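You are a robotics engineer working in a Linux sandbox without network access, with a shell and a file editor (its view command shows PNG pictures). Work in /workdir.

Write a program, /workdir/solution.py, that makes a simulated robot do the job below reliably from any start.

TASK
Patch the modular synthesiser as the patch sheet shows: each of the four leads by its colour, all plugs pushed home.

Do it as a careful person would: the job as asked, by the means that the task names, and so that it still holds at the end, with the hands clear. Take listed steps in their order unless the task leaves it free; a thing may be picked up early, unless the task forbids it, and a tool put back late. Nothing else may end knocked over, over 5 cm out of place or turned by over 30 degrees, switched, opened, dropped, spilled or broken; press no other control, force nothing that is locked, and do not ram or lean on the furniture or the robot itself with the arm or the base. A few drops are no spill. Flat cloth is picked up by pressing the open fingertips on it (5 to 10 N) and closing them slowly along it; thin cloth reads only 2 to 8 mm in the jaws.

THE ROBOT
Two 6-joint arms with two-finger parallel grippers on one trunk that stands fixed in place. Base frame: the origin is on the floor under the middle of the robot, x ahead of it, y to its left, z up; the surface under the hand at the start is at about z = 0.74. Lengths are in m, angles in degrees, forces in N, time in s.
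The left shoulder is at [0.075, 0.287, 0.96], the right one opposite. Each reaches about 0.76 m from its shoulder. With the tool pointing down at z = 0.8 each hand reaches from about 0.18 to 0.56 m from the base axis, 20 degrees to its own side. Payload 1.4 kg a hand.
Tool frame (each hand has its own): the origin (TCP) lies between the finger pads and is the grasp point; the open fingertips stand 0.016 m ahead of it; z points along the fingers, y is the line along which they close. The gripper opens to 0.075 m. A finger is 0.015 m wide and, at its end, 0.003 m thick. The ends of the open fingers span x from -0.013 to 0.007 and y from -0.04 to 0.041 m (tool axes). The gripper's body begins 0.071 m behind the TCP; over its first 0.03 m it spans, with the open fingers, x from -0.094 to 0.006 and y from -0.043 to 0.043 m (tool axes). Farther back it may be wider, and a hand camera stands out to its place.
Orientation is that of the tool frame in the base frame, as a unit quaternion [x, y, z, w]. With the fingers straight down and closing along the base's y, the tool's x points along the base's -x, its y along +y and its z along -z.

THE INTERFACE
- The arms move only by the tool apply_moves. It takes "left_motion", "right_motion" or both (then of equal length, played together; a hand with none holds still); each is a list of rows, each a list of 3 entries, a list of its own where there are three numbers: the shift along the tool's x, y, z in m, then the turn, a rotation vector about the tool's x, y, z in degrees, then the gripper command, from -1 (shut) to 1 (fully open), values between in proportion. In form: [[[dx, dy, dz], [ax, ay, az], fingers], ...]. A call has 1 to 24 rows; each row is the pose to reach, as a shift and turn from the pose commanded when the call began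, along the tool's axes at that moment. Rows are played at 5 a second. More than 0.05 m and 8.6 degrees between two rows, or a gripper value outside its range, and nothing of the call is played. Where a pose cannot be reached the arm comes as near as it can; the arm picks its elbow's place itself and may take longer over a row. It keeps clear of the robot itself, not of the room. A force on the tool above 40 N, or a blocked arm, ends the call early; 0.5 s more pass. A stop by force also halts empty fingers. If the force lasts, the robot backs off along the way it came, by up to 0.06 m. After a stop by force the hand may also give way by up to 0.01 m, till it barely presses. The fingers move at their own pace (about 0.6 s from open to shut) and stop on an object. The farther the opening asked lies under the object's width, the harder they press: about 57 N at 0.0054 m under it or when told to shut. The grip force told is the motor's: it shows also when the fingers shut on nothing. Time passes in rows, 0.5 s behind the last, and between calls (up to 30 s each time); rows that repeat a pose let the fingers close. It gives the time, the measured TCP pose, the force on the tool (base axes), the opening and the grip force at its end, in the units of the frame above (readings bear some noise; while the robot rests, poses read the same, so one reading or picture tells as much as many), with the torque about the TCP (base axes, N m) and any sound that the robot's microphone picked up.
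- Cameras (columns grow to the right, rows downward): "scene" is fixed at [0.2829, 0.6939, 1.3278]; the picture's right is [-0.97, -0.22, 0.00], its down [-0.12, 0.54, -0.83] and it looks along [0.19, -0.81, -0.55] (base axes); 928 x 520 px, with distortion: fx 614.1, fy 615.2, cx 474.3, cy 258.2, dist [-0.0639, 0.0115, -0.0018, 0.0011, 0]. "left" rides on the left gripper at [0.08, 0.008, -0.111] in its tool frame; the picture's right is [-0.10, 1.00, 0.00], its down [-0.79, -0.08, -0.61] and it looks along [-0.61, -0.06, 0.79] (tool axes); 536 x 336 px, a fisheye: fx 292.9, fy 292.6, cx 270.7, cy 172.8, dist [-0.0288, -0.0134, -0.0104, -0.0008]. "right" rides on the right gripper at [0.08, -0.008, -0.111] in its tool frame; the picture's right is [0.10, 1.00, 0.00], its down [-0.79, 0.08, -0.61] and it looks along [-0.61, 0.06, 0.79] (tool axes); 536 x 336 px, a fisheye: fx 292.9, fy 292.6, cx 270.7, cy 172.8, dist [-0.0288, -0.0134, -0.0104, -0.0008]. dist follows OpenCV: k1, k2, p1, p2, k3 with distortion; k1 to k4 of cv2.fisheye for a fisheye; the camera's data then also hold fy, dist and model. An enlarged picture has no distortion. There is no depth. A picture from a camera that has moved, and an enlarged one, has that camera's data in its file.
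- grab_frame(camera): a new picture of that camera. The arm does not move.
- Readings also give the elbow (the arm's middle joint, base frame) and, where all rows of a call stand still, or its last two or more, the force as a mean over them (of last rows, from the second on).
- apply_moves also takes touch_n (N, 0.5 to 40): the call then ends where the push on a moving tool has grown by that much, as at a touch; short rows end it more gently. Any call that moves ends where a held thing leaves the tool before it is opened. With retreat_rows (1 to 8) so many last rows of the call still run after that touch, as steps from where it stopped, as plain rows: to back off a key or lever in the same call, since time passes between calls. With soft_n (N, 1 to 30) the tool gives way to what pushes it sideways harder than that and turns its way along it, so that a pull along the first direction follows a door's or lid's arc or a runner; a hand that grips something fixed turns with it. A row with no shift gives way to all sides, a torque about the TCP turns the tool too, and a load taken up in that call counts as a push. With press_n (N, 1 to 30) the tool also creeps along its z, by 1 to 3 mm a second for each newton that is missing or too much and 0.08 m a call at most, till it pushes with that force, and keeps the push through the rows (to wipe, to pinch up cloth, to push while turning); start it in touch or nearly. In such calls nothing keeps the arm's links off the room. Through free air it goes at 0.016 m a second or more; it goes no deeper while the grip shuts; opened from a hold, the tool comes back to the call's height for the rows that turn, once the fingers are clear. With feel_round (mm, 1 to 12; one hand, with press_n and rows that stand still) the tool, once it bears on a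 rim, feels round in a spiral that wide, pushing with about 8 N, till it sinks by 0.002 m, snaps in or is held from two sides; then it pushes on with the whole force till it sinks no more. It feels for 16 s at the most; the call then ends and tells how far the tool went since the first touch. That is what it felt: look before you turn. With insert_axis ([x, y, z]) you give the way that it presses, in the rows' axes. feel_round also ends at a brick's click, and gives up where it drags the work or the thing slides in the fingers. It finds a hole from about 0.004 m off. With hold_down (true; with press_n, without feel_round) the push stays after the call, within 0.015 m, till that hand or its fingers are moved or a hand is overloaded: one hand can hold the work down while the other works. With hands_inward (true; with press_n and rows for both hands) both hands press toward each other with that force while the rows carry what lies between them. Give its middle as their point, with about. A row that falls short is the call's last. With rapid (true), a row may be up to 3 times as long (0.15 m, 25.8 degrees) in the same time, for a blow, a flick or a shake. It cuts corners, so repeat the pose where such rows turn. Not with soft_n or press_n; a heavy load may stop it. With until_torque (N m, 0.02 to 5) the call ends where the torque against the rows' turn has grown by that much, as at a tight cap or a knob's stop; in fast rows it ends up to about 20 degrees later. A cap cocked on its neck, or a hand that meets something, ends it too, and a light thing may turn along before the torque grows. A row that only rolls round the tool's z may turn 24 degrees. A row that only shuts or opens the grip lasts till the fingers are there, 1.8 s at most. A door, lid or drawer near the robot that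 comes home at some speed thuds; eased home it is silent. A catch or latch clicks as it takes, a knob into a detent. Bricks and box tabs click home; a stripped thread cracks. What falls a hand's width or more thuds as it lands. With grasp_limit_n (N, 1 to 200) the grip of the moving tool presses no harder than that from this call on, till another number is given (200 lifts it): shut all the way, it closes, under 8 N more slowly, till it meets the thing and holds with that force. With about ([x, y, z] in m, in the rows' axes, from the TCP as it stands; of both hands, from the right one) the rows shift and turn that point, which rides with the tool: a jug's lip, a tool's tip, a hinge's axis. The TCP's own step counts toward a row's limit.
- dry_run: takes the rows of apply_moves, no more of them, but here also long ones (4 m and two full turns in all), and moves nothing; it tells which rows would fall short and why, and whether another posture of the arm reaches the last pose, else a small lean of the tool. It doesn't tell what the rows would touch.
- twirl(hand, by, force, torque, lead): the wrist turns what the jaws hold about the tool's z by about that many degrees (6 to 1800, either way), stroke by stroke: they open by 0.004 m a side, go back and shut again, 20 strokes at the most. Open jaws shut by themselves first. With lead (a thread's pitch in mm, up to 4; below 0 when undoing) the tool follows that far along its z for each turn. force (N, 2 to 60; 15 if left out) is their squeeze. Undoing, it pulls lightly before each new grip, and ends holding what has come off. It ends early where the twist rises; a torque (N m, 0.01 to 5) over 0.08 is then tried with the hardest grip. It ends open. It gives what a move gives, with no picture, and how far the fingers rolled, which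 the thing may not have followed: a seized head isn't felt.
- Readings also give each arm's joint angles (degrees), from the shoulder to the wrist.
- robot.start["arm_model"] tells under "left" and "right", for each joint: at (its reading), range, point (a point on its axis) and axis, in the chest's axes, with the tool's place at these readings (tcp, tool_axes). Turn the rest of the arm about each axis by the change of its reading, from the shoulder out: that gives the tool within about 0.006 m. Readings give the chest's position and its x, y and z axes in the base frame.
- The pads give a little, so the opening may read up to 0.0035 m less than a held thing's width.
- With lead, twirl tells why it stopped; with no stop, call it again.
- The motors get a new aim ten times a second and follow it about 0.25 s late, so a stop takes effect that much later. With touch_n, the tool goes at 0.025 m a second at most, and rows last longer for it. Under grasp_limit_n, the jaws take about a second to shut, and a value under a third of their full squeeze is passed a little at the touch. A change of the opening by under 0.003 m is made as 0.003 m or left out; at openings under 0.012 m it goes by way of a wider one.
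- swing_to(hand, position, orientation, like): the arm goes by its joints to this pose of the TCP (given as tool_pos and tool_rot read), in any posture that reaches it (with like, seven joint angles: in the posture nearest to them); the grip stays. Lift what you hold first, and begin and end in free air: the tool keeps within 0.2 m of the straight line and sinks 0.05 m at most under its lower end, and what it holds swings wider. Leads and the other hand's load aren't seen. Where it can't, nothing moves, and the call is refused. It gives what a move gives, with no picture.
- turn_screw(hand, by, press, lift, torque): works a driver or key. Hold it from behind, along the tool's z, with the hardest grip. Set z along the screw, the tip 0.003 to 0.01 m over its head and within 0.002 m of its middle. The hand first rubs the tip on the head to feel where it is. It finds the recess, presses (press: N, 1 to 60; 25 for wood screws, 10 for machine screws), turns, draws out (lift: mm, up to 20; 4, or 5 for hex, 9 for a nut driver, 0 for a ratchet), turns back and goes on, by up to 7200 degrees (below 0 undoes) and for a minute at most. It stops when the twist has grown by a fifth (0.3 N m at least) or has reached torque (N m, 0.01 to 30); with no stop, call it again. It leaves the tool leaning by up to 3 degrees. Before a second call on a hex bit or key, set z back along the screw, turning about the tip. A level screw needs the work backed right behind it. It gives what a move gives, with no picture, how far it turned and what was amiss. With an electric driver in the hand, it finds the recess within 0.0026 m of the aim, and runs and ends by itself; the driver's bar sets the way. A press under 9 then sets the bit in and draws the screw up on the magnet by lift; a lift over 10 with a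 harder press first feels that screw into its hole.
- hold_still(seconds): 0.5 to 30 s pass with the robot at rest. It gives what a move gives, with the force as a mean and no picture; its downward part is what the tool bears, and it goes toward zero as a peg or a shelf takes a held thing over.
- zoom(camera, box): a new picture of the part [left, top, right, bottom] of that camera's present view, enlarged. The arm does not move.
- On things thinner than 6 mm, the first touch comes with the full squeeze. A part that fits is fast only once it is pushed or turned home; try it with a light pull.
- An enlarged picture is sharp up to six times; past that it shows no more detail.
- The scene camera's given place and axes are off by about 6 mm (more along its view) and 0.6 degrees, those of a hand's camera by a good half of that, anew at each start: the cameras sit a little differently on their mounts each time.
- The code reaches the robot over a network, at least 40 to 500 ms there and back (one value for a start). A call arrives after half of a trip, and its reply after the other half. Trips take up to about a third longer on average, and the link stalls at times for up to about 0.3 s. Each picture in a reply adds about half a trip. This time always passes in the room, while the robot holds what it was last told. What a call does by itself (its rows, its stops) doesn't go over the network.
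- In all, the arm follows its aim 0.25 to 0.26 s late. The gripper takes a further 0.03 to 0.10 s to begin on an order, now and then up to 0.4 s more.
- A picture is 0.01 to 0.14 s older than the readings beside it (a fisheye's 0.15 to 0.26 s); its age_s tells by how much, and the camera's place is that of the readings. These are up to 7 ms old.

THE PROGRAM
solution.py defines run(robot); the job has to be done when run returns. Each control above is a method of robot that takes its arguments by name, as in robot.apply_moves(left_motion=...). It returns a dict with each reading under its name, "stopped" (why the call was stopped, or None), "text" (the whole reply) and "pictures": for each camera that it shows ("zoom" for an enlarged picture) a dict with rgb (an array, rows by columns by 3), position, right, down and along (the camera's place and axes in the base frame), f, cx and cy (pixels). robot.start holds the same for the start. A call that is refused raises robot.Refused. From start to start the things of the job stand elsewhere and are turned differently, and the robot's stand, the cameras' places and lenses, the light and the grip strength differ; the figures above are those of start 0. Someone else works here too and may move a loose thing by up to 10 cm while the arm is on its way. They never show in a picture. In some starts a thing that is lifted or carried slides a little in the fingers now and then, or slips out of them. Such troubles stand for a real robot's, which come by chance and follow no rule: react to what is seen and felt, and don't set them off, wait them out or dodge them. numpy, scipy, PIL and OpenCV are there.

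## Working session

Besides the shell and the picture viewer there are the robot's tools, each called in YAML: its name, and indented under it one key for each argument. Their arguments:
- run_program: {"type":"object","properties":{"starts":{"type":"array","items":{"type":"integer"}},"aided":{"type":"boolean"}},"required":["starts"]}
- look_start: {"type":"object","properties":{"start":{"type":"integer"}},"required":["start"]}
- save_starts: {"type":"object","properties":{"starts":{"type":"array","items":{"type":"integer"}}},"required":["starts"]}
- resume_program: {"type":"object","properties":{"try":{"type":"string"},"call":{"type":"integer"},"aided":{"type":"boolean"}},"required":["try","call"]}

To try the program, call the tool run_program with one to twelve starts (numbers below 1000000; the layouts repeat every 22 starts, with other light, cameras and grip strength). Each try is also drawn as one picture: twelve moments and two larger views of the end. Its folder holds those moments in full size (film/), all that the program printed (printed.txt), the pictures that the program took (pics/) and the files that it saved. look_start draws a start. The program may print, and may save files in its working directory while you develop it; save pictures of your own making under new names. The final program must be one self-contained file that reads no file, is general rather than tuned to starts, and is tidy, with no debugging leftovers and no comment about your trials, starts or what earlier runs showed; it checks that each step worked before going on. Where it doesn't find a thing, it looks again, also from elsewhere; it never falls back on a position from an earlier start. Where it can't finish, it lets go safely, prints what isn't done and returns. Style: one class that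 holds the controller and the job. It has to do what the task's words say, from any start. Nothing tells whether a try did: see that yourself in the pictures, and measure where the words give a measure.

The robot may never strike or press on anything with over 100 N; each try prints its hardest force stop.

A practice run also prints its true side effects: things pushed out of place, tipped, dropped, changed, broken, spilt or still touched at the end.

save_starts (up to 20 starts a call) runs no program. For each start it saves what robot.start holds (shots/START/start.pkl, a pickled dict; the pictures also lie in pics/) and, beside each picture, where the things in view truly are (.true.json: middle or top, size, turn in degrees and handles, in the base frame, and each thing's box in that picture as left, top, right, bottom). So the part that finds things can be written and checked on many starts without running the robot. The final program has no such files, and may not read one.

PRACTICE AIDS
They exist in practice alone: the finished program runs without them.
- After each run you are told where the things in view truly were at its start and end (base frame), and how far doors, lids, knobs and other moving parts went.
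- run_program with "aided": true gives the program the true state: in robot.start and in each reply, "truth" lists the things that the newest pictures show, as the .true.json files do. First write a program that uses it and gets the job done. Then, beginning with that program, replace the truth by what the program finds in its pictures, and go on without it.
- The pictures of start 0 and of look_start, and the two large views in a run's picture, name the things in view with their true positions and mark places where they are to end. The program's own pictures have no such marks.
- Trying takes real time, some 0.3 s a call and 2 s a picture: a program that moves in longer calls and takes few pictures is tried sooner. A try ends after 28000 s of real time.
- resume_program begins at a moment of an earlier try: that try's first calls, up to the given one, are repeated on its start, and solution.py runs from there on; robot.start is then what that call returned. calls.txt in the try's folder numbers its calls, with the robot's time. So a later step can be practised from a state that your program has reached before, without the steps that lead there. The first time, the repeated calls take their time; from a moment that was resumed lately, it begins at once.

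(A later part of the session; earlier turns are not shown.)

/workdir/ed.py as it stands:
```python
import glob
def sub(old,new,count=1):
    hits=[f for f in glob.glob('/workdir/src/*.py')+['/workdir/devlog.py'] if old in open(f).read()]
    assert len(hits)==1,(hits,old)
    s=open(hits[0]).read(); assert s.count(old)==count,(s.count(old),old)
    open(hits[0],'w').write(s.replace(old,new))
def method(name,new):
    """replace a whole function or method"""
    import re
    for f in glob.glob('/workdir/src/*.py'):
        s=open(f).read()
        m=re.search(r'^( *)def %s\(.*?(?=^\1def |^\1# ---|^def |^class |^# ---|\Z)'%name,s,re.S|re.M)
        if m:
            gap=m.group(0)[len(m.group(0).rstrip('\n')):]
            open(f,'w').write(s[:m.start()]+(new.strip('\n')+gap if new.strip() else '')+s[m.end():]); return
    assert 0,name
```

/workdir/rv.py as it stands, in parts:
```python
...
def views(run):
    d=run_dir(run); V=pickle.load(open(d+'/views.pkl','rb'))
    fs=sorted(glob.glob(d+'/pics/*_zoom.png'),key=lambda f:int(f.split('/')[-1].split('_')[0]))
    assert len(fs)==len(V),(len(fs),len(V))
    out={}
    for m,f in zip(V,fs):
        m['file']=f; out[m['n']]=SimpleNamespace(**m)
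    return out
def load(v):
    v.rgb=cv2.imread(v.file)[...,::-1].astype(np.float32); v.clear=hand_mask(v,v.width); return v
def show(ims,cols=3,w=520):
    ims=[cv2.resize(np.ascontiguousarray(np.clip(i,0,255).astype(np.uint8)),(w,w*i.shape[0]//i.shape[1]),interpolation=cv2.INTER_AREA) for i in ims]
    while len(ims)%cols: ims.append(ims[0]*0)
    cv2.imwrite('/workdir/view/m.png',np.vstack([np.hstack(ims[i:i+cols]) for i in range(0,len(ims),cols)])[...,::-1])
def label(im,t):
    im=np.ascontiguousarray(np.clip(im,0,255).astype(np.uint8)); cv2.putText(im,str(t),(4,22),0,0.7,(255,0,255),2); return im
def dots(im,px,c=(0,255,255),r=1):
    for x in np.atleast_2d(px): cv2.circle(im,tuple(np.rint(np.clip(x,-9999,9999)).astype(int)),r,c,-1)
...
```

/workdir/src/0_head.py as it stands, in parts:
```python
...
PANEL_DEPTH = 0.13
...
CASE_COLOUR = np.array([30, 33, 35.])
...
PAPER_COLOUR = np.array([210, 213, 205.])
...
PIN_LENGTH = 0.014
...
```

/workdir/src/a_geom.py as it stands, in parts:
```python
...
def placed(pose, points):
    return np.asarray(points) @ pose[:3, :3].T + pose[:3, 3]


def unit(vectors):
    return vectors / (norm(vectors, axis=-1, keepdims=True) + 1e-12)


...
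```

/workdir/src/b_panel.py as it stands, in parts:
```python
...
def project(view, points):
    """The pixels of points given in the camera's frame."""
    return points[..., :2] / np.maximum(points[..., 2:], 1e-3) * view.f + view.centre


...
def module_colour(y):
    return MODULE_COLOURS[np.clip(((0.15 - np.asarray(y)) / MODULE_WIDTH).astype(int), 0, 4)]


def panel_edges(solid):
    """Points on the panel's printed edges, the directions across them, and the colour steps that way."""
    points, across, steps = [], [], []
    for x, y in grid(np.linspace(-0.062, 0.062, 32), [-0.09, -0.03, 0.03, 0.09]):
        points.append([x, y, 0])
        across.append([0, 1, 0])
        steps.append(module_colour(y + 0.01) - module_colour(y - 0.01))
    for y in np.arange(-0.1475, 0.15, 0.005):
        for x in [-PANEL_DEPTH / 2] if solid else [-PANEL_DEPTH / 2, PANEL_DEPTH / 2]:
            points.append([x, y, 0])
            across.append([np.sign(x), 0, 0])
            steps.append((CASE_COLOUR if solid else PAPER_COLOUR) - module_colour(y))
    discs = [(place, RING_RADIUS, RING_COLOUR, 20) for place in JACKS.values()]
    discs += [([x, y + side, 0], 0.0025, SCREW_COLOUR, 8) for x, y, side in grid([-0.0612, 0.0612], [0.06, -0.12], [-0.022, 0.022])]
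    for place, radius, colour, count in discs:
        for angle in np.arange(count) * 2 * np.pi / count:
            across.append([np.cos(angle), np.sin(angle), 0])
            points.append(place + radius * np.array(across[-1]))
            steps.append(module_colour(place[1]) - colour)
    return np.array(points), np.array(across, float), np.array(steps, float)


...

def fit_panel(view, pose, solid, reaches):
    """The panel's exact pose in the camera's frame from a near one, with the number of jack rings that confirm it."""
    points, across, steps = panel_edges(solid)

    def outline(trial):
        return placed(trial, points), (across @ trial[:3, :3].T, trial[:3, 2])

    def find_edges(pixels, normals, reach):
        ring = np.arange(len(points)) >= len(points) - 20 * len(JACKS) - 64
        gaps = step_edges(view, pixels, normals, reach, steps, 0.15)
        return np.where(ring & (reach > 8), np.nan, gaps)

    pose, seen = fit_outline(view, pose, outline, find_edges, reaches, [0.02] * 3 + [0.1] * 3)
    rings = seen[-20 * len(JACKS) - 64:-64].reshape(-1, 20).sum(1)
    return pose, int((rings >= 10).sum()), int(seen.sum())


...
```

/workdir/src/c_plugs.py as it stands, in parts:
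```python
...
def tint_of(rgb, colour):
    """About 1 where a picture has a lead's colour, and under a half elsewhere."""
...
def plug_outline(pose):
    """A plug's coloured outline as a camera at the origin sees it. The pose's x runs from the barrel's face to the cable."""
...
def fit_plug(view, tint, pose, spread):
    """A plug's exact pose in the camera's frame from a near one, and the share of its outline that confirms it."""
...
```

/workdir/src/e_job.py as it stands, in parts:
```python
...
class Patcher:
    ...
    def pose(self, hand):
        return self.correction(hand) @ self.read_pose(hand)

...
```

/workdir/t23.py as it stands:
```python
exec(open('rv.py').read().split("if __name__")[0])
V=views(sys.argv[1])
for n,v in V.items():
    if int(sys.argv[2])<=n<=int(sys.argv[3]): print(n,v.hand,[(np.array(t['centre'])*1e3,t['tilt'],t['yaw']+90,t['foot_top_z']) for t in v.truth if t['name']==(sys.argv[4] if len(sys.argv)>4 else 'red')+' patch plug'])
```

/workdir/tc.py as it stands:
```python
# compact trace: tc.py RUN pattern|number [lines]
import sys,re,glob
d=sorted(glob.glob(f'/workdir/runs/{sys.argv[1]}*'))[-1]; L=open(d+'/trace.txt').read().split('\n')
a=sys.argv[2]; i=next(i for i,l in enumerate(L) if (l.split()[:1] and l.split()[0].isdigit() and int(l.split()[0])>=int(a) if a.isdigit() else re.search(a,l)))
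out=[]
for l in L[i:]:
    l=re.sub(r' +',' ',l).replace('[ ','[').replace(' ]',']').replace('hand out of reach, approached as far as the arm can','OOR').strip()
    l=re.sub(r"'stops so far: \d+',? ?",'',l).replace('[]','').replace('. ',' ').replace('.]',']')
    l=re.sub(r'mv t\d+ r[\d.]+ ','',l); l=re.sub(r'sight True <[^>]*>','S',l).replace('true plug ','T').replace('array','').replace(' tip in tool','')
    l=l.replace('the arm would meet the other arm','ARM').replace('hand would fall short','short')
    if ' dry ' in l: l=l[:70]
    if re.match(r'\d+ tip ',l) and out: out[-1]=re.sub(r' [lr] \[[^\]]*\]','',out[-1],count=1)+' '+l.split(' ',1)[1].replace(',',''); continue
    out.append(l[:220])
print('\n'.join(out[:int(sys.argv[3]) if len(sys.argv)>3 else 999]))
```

View /workdir/view/m.png

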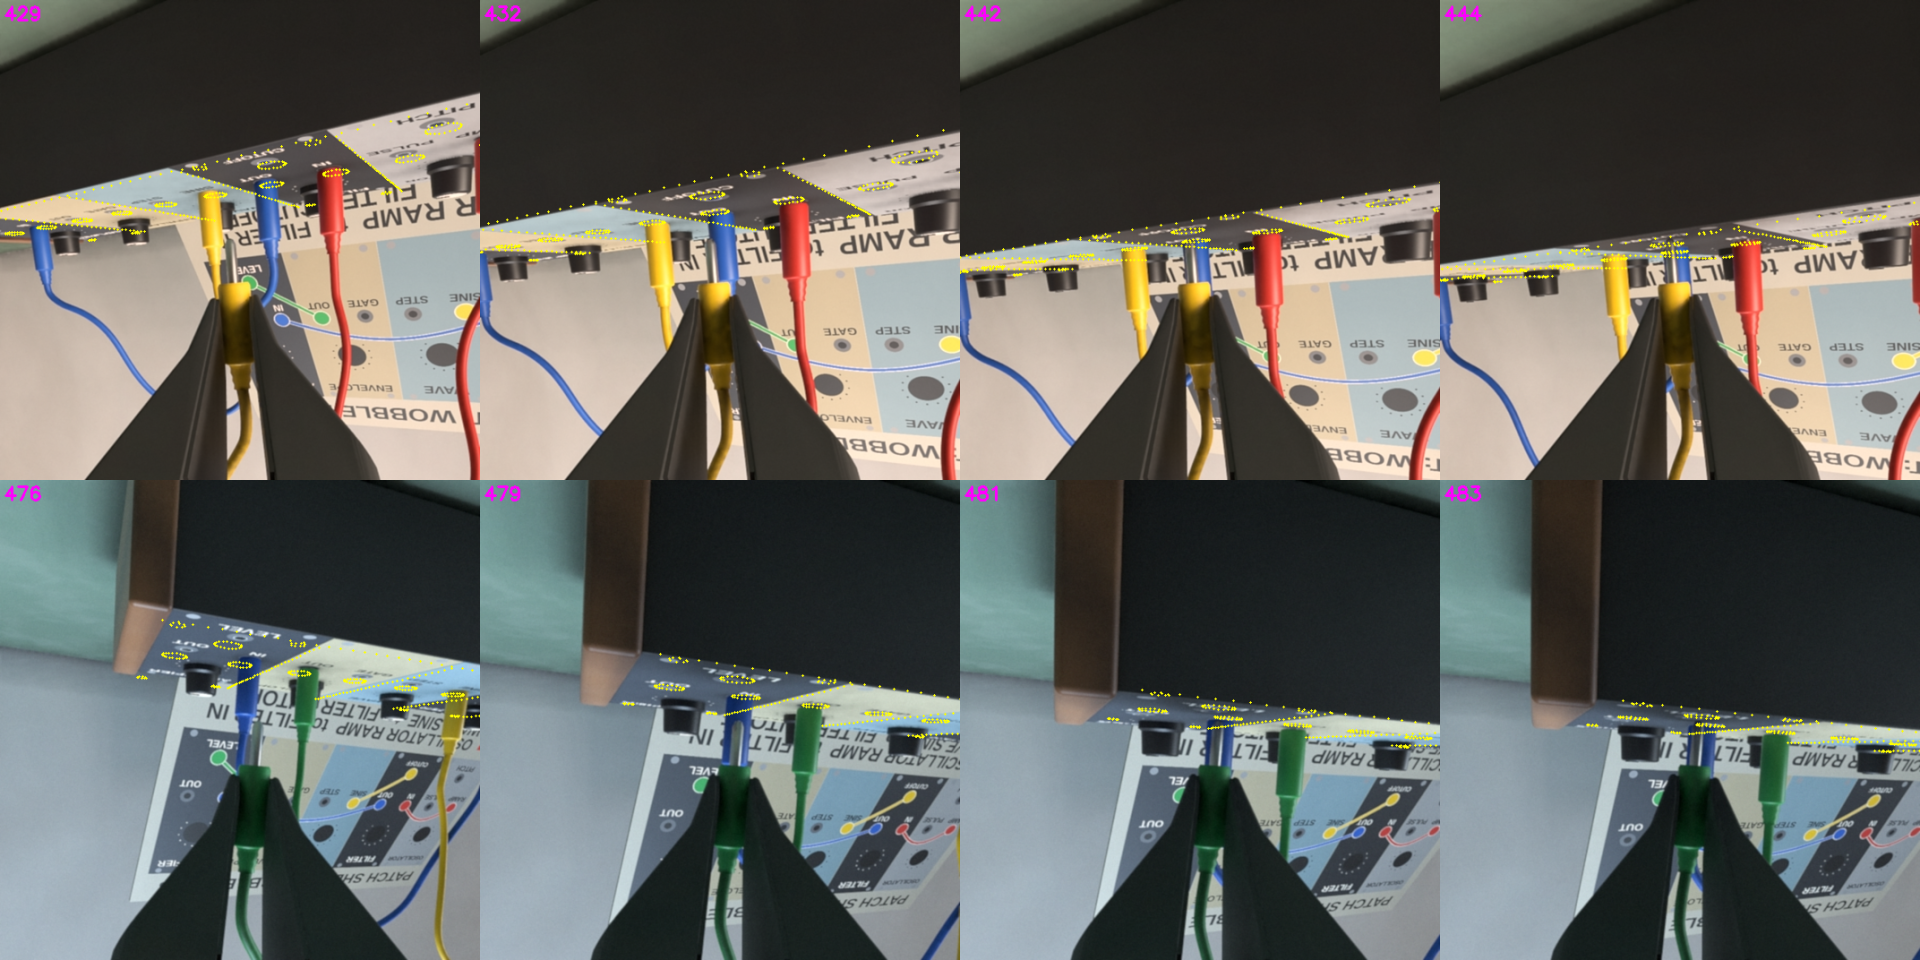

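```bash
cd /workdir && cat > /tmp/p.py <<'EOF'
from ed import *
sub("def fit_panel(view, pose, solid, reaches):","def fit_panel(view, pose, solid, reaches, spread=(0.02, 0.1)):")
sub("reaches, [0.02] * 3 + [0.1] * 3)","reaches, np.repeat(spread, 3))")
EOF
PYTHONPATH=. python /tmp/p.py; cat tv.py | head -5; cat > t25.py <<'EOF'
exec(open('rv.py').read().split("if __name__")[0])
import re
from multiprocessing import Pool
def job(a):
    run,ns,jack,name=a; V=views(run); out=name+'\n'
    for spread in ((0.001,0.004),(0.002,0.008)):
        P=None; s=''
        for n in ns:
            v=load(V[n])
            if P is None: pose,r,c=fit_panel(v,inv(v.pose)@v.panel,True,(12,8,5,3,2))
            else: pose,r,c=fit_panel(v,inv(v.pose)@P,True,(5,3,2),spread)
            old=placed(inv(P if P is not None else v.panel)@v.pose@v.tool@v.held,[-PIN_LENGTH,0,0]); P=v.pose@pose
            tip=placed(inv(pose)@v.tool@v.held,[-PIN_LENGTH,0,0]); ahead=unit((inv(pose)@v.tool)[:3,2]*[1,1,0])
            f=lambda d:'%.1f,%.1f,%.1f'%(d@ahead*1e3,np.cross(ahead,d)[2]*1e3,d[2]*1e3)
            s+=' %d/%d(%s)'%(r,c,f(tip-old))
        out+=s+' => '+f(tip-jack)+'\n'
    return out
J=[]
for d in sorted(glob.glob('runs/018*')):
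    L=open(d+'/trace.txt').read().split('\n'); on=False
    for l in L:
        w=l.split()
        if '> enter' in l: on=True; ns=[]; name=d[5:]+' '+w[3]+' '+w[4]; jack=np.array([float(x) for x in re.findall(r'-?[\d.]+',l.split('[')[1])])/1e3
        if on and len(w)>1 and w[1]=='sight': ns.append(int(w[0]))
        if on and '< enter' in l:
            on=False
            if jack[0]<-0.02: J.append((d[5:],ns[:9],jack,name))
print(''.join(Pool(4).map(job,J)))
EOF
python t25.py
```

```text
import pickle,glob,time,sys
exec(''.join(open(f).read() for f in sorted(glob.glob('/workdir/src/[0a-e]*.py'))))
np.set_printoptions(suppress=True,linewidth=200,precision=3)
def mkview(pic,state=None,hand=None):
    v=SimpleNamespace(rgb=pic['rgb'].astype(np.float32),f=pic['f'],centre=np.array([pic['cx'],pic['cy']]))
018_start0 left yellow
 7/296(1.9,2.1,0.7) 6/238(-0.0,-1.6,-0.7) 5/227(-0.1,-0.1,0.1) 4/225(-0.1,1.4,0.5) 3/226(-0.1,-0.2,-0.3) 3/224(-0.1,0.6,0.1) 4/226(0.1,0.4,-0.3) 3/217(0.1,-0.4,1.3) 3/200(0.1,0.4,0.8) => -6.1,0.9,-0.1
 7/296(1.9,2.1,0.7) 6/243(-0.1,-1.7,-0.7) 4/224(-0.1,-0.1,0.1) 3/226(-0.1,1.5,0.5) 3/224(-0.1,-0.3,-0.4) 3/227(-0.1,0.6,0.1) 4/227(0.3,0.4,-0.3) 3/210(0.2,-0.4,1.3) 2/206(0.6,0.5,0.7) => -5.5,1.1,-0.1
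018_start0 right green
 4/220(-1.7,-1.8,2.1) 0/112(-0.4,1.0,0.7) 4/157(-0.2,1.2,-0.2) 4/164(0.1,0.6,-0.1) 2/153(0.0,0.3,1.3) 3/153(0.2,-0.7,-0.1) 0/118(0.0,0.2,0.2) => -1.5,-0.4,-7.0
 4/220(-1.7,-1.8,2.1) 3/151(-1.3,2.7,0.7) 4/171(0.8,-0.1,-0.2) 4/166(0.4,0.3,-0.1) 3/165(0.4,0.2,1.3) 3/151(0.3,-1.1,-0.1) 0/121(-0.1,0.4,0.2) => -0.7,-0.5,-7.1
018_start15 left yellow
 7/304(-0.6,5.3,1.2) 6/238(-0.1,-1.7,-0.8) 4/242(-0.4,-0.1,-0.2) 4/236(-0.1,0.2,0.2) 4/240(0.2,-0.4,0.6) 4/231(0.0,-0.1,-0.2) 3/223(0.1,0.4,0.8) => 0.4,0.1,-4.5
 7/304(-0.6,5.3,1.2) 6/250(-0.6,-1.9,-0.8) 4/244(-0.1,0.1,-0.1) 4/234(-0.0,0.2,0.2) 4/242(0.5,-0.4,0.6) 4/229(-0.0,-0.1,-0.2) 4/226(0.2,0.4,0.8) => 0.6,0.1,-4.5
018_start15 right green
 4/188(-3.3,-4.6,4.2) 1/105(-0.2,0.7,0.1) 0/101(-0.2,0.8,0.2) 0/86(-0.1,0.6,0.8) 0/91(0.2,-0.6,-0.2) 2/97(0.1,-0.1,0.3) 1/25(-0.0,0.1,-0.1) 0/100(0.2,-0.8,-0.7) 0/109(-0.0,-0.3,0.2) => -0.0,0.6,5.0
 4/188(-3.3,-4.6,4.2) 2/135(-0.8,1.9,-0.0) 0/104(0.4,0.4,0.2) 1/93(0.3,0.3,0.8) 2/95(0.5,-1.2,-0.2) 2/98(0.2,0.0,0.3) 1/26(0.1,-0.1,-0.2) 0/106(-0.3,-0.9,-0.6) 1/119(-0.5,-0.1,0.2) => -0.0,0.5,5.1
018_start5 left yellow
 6/273(-0.8,2.8,1.8) 5/223(0.1,-1.6,-0.2) 5/215(0.1,-0.3,0.1) 5/210(-0.2,0.1,-0.2) 5/208(0.0,0.5,1.1) 4/200(-0.0,0.3,-0.1) 3/190(0.2,-0.2,0.9) => -0.8,-0.1,-4.3
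 6/273(-0.8,2.8,1.8) 5/225(0.1,-1.6,-0.2) 5/214(0.1,-0.3,0.1) 5/217(-0.4,0.1,-0.2) 5/205(0.3,0.6,1.0) 4/197(0.1,0.3,-0.1) 3/190(0.4,-0.2,0.9) => -0.5,-0.1,-4.3
018_start5 right green
 4/206(-0.2,-1.6,2.8) 2/126(-0.3,0.7,0.3) 4/167(-0.2,0.7,-0.3) 2/157(0.0,0.2,-0.2) 3/148(0.1,-0.1,1.3) 0/129(0.2,-0.3,0.1) => -1.2,0.7,-3.7
 4/206(-0.2,-1.6,2.8) 4/178(-0.6,1.7,0.0) 4/170(0.1,-0.3,-0.0) 2/152(0.4,0.1,-0.3) 3/151(0.5,-0.1,1.2) 0/135(0.5,-0.5,0.1) => -0.3,0.5,-3.8
018_start9 left yellow
 8/322(-0.5,2.4,1.2) 7/264(-0.6,-0.9,-0.6) 6/236(0.0,1.8,0.1) 6/242(0.2,0.2,-0.1) 6/240(0.3,-0.5,1.3) 4/230(0.1,-0.3,-0.6) 3/220(0.1,0.3,0.7) => -0.3,-0.0,-4.9
 8/322(-0.5,2.4,1.2) 7/264(-0.7,-0.9,-0.5) 6/240(0.5,1.9,0.1) 6/243(0.2,0.1,-0.1) 5/240(0.3,-0.5,1.3) 4/227(-0.0,-0.3,-0.6) 3/210(0.3,0.4,0.7) => 0.1,0.1,-4.9
018_start9 right green
 5/196(-1.1,-3.0,4.9) 0/106(-0.1,1.0,-0.1) 4/154(-0.0,0.7,-0.4) 4/154(0.0,0.4,0.1) 4/152(0.1,0.2,0.8) 4/141(0.3,-0.8,-0.3) 4/149(0.1,-0.1,0.8) => -0.2,0.2,-4.2
 5/196(-1.1,-3.0,4.9) 4/150(-1.0,1.7,-0.3) 4/152(0.7,0.0,-0.2) 4/152(0.3,0.3,0.0) 4/152(0.4,0.1,0.8) 4/138(0.3,-0.8,-0.2) 4/152(0.2,-0.0,0.8) => 0.3,0.1,-4.2
```

```bash
cd /workdir && cat > /tmp/p.py <<'EOF'
from ed import *
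sub("""        for x in [-PANEL_DEPTH / 2] if solid else [-PANEL_DEPTH / 2, PANEL_DEPTH / 2]:
            points.append([x, y, 0])
            across.append([np.sign(x), 0, 0])
            steps.append((CASE_COLOUR if solid else PAPER_COLOUR) - module_colour(y))
""","""        for x in (-PANEL_DEPTH / 2, PANEL_DEPTH / 2):
            if not solid or x < 0 or module_colour(y).mean() < 128:
                points.append([x, y, 0])
                across.append([np.sign(x), 0, 0])
                steps.append((CASE_COLOUR if solid and x < 0 else PAPER_COLOUR) - module_colour(y))
""")
EOF
PYTHONPATH=. python /tmp/p.py; python - <<'EOF'
exec(open('rv.py').read().split("if __name__")[0])
ims=[]
for run,ns in (('018_start15',(476,479,481,483)),('018_start5',(457,460,462,464))):
    V=views(run); P=None
    for n in ns:
        n=min(V,key=lambda k:abs(k-n))
        v=load(V[n])
        if P is None: pose,r,c=fit_panel(v,inv(v.pose)@v.panel,True,(12,8,5,3,2))
        else: pose,r,c=fit_panel(v,inv(v.pose)@P,True,(8,5,3,2),(0.002,0.008))
        P=v.pose@pose; print(n,r,c,placed(inv(pose)@v.tool@v.held,[-PIN_LENGTH,0,0])*1e3)
        k=3; c0=np.array([268,240]); im=cv2.resize(np.clip(v.rgb[140:340,108:428]*1.6,0,255),None,fx=k,fy=k,interpolation=cv2.INTER_CUBIC); im=label(im,n)
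        dots(im,(project(v,placed(pose,panel_edges(True)[0]))-[108,140]+0.5)*k-0.5,(255,0,255),1); ims.append(im)
show([ims[i] for i in (0,1,3,7)],2,960)
EOF
```

```text
476 4 198 [ -89.034 -124.988   34.299]
479 4 149 [ -49.176 -117.559   12.1  ]
481 2 112 [ -40.001 -115.456    2.047]
483 0 101 [ -35.628 -115.021   -0.117]
457 4 220 [ -84.934 -122.213   34.149]
460 4 187 [ -48.486 -120.487   13.852]
462 4 177 [ -46.482 -119.493    5.896]
464 2 162 [ -48.604 -121.687    1.447]
```

View /workdir/view/m.png

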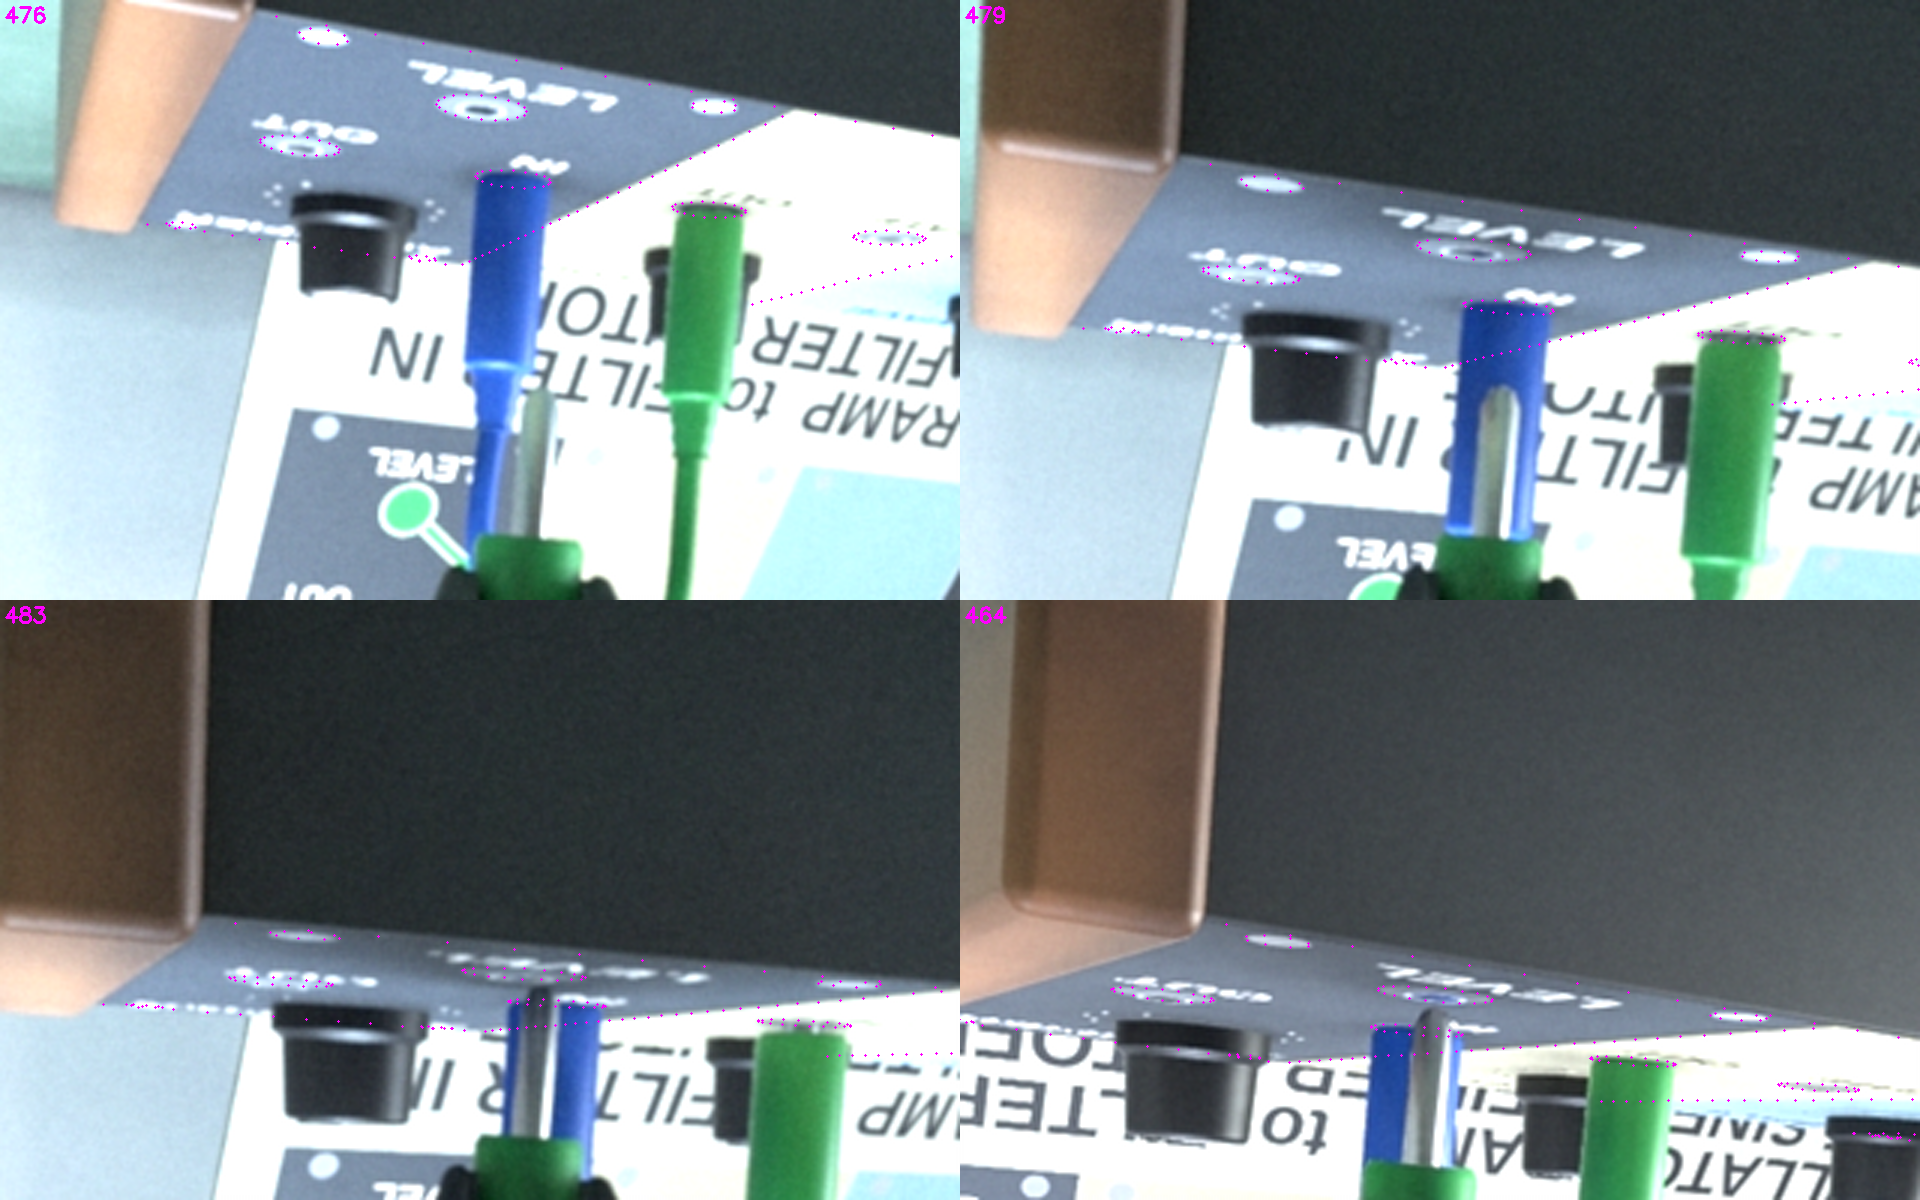

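```bash
cd /workdir && for s in 0 15 9; do grep -n -B7 '< regrip False\|< pick False' runs/018_start$s/trace.txt | grep -v 'leave_plug\|dry\|shut_on' | sed 's/^[0-9]*[-:]//; s/  */ /g; s/\[.stops.*//' | cut -c1-130; echo; done; grep -h -A1 '> let_go' runs/018*/trace.txt >/dev/null; for s in 0 5 9 15; do grep -B1 '< push_home' runs/018_start$s/trace.txt | grep tip | sed 's/.*tip \[ *[-0-9.]* *[-0-9.]* *\([-0-9.]*\).*\[.* \([0-9]*\)\.\]).*/\1:\2/' | tr '\n' ' '; echo; done
```

```text
182 mv t185 r2.1 3 r [311.1 -69.8 761.7] [-15.8 -30.8 0.7] F[-2.3 -0.8 4.7] w13.3 g1 
183 mv t187 r2.7 2 r [307.9 -71.1 757.8] [-16.2 -31.8 0.2] F[ 1.2 -0.4 3. ] w0.0 g44 
184 mv t188 r1.0 2 r [305.3 -76.4 758.6] [-16.4 -31.7 -1.2] F[ 0.3 -0.7 3.1] w29.9 g0 
185 mv t189 r1.0 3 r [304.8 -76.1 807. ] [-16.5 -32. -1.5] F[ 0.4 -0.2 -0.7] w29.9 g0 
185 < regrip False
-
364 mv t360 r2.8 5 l [288.3 139. 766.5] [ 4.5 -27. -4.7] F[0. 0. 0.8] w9.6 g57 
365 mv t363 r9.0 16 r [320.3 -87.8 759.9] [-15.1 15.3 1.2] F[-0.7 1.5 4.4] w9.0 g58 
365 < set_down <[309.5 -86.1 744.4] h-14>
365 > regrip right yellow <[309.5 -86.1 744.4] h-14>
366 mv t365 r2.0 2 r [320.3 -88.9 759.6] [-15.3 15.2 1.1] F[0. 0.4 1.4] w29.9 g0 
367 mv t366 r2.6 3 r [318. -90.5 807.2] [-15. 15. 0.7] F[ 0.6 0.5 -0.2] w29.9 g0 
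367 < regrip False

266 mv t342 r1.4 2 l [302. 86.1 766.4] [ -1.3 -32.8 -0.6] F[-0.8 0.6 2.1] w9.7 g60 
267 inspect False tip in tool [21.3 0. 27.2] axis 33.4 0.0
268 mv t344 r1.4 2 l [302.6 84.9 766.4] [ -1.3 -32.8 -1.1] F[0.5 0.5 1.9] w29.7 g0 
269 mv t345 r0.8 3 l [301.9 85.3 815. ] [ -1.2 -33.1 -1. ] F[1. 0.9 0. ] w29.7 g0 
269 < pick False
-
436 mv t552 r3.6 3 l [306.8 82.7 771.5] [ 13.3 -32.9 -1.4] F[-0.5 -0.3 5.8] w11.9 g1 
437 mv t553 r2.3 2 l [310.9 83.7 765.2] [ 12.9 -31.4 -1.3] F[0.9 0.1 1.7] w0.0 g47 
438 mv t554 r1.5 2 l [313.7 77.3 765.3] [ 12.9 -31.7 -3.4] F[ 0.7 -0.8 2.2] w29.9 g0 
439 mv t556 r1.8 3 l [313.7 77.7 814.8] [ 12.4 -31.7 -4.1] F[-0.7 0.4 0.4] w29.9 g0 
439 < regrip False

444 mv t488 r2.7 2 l [312. 82.6 761.3] [ 13.7 -30.5 0.4] F[-0.7 -0.1 4.5] w8.7 g32 
445 inspect False tip in tool [19.3 0. 25.9] axis 31.6 -0.0
446 mv t489 r3.8 2 l [314.3 82.9 757. ] [ 13.5 -29.8 0.3] F[-0.8 -0.3 3.2] w29.7 g1 
447 mv t490 r2.6 3 l [312.8 85.3 802.8] [ 14. -30.2 0.6] F[ 2.6 -1.4 -1.1] w29.7 g0 
447 < regrip False

-11.7:809 -11.3:809 -12.4:808 -13.2:808 -13.1:808 -12.3:808 -11.8:808 -12.2:808 
-12.4:808 -11.5:808 -12.2:808 -11.6:808 -11.5:808 -12.4:808 -12.:808 -13.6:808 
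-11.2:809 -12.1:808 -12.3:808 -12.6:808 -7.4:817 -11.4:809 -12.1:808 -12.7:808 
-13.4:808 -13.:808 -13.4:808 -12.9:808 -13.1:808 -12.8:808 -11.5:809 -12.4:808 
```

```bash
cd /workdir && python - <<'EOF'
exec(open('rv.py').read().split("if __name__")[0])
ims=[]
for run,n,col in (('018_start15',267,'yellow'),('018_start9',445,'green'),('018_start9',303,'yellow')):
    V=views(run); v=load(V[n]); im=label(v.rgb,n)
    pose,share=fit_plug(v,tint_of(v.rgb,col),v.tool@v.held,[0.003, 0.0004, 0.0003, 1e-4, 0.006, 0.01]); print(share)
    dots(im,project(v,plug_outline(v.tool@v.held)[0]),(255,0,255),2); dots(im,project(v,plug_outline(pose)[0]),(0,255,255),2); ims.append(im)
show(ims,3,480)
EOF
python t23.py 018_start9 275 301 yellow; python tc.py 018_start9 284 22 | cut -c1-110
```

```text
0.39655172413793105
0.22413793103448276
0.7413793103448276
275 right [(array([283., 110., 759.]), 91, 11.0, [0.753, 0.765]), (array([345.,  22., 745.]), 90, 50.0, [0.74, 0.751])]
281 right [(array([283., 110., 759.]), 91, 11.0, [0.753, 0.765]), (array([345.,  22., 745.]), 90, 50.0, [0.74, 0.751])]
288 right [(array([284., 111., 757.]), 91, 10.0, [0.752, 0.763]), (array([345.,  22., 745.]), 90, 50.0, [0.74, 0.751])]
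298 right [(array([283., 169., 759.]), 91, 11.0, [0.753, 0.765]), (array([302., -74., 748.]), 100, -18.0, [0.737, 0.759])]
301 right [(array([463.,  69., 863.]), 3, -26.0, [0.839, 0.887]), (array([488., -74., 845.]), 13, 45.0, [0.82, 0.869])]
284 dry right short: row 1, 2, 3 (row 1: ARM; short by 0.039 m and 8.0
286 3 r [340.2 24.5 763] [46 24.6 2.7] F[-0.4 -1.5 1.7] w29.8 g0 ['stops so far: 2, the hardest at 40 N']
286 > shut_on right yellow <[334 13.8 748.4] h50>
287 2 r [340.3 24.8 762.3] [45.8 24.9 2.8] F[-0.6 -1.2 2.4] w8.8 g51 ['stops so far: 2, the hardest at 40 N']
288 inspect False [27.9 0 0.3] axis -24.5 0.0
288 < shut_on True
288 < pick True
288 > free_spot right arr
288 < free_spot <[270 -80 745.1] h-15>
288 > set_down right <[270 -80 745.1] h-15>
289 > carry_low left <[280 172.6 770] h-170>
290 6 l [288.7 171.9 771.3] [8.7 -30.4 0.6] F[-0.2 0.2 0.1] w9.6 g51 ['stops so far: 2, the hardest at 40 N']
291 16 r [308.8 -74.4 763.9] [-18.9 6.5 2.4] F[-1.3 1 3.6] w8.8 g51 ['stops so far: 2, the hardest at 40 N']
292 2 r [308.4 -75.1 762.4] [-19.1 6.3 2.4] F[0.3 2.5 5.3] w8.7 g51 ['stops so far: 2, the hardest at 40 N']
292 < set_down <[292.7 -74.9 747.1] h-14>
292 > regrip right yellow <[292.7 -74.9 747.1] h-14>
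294 2 r [308.4 -75 761.7] [-19.2 6.5 2.4] F[-0.1 1.2 4] w13.9 g1 ['stops so far: 2, the hardest at 40 N']
295 7 r [317.6 -78.7 760.9] [-19.9 -30.1 -1.3] F[2.9 0.8 1.6] w13.4 g1 ['stops so far: 2, the hardest at 40 N'
296 2 r [315.9 -77 760.3] [-19.3 -30.4 -1.1] F[0.7 0.1 5.4] w13.3 g1 ['stops so far: 2, the hardest at 40 N']
296 > shut_on right yellow <[292.7 -74.9 747.1] h-14>
297 2 r [315.8 -75.9 760.1] [-19.3 -30.8 -0.8] F[1.7 0.2 4.8] w8.7 g52 ['stops so far: 2, the hardest at 40 N'
298 inspect True [29.1 -0.1 30.8] axis 30.1 0.1
```

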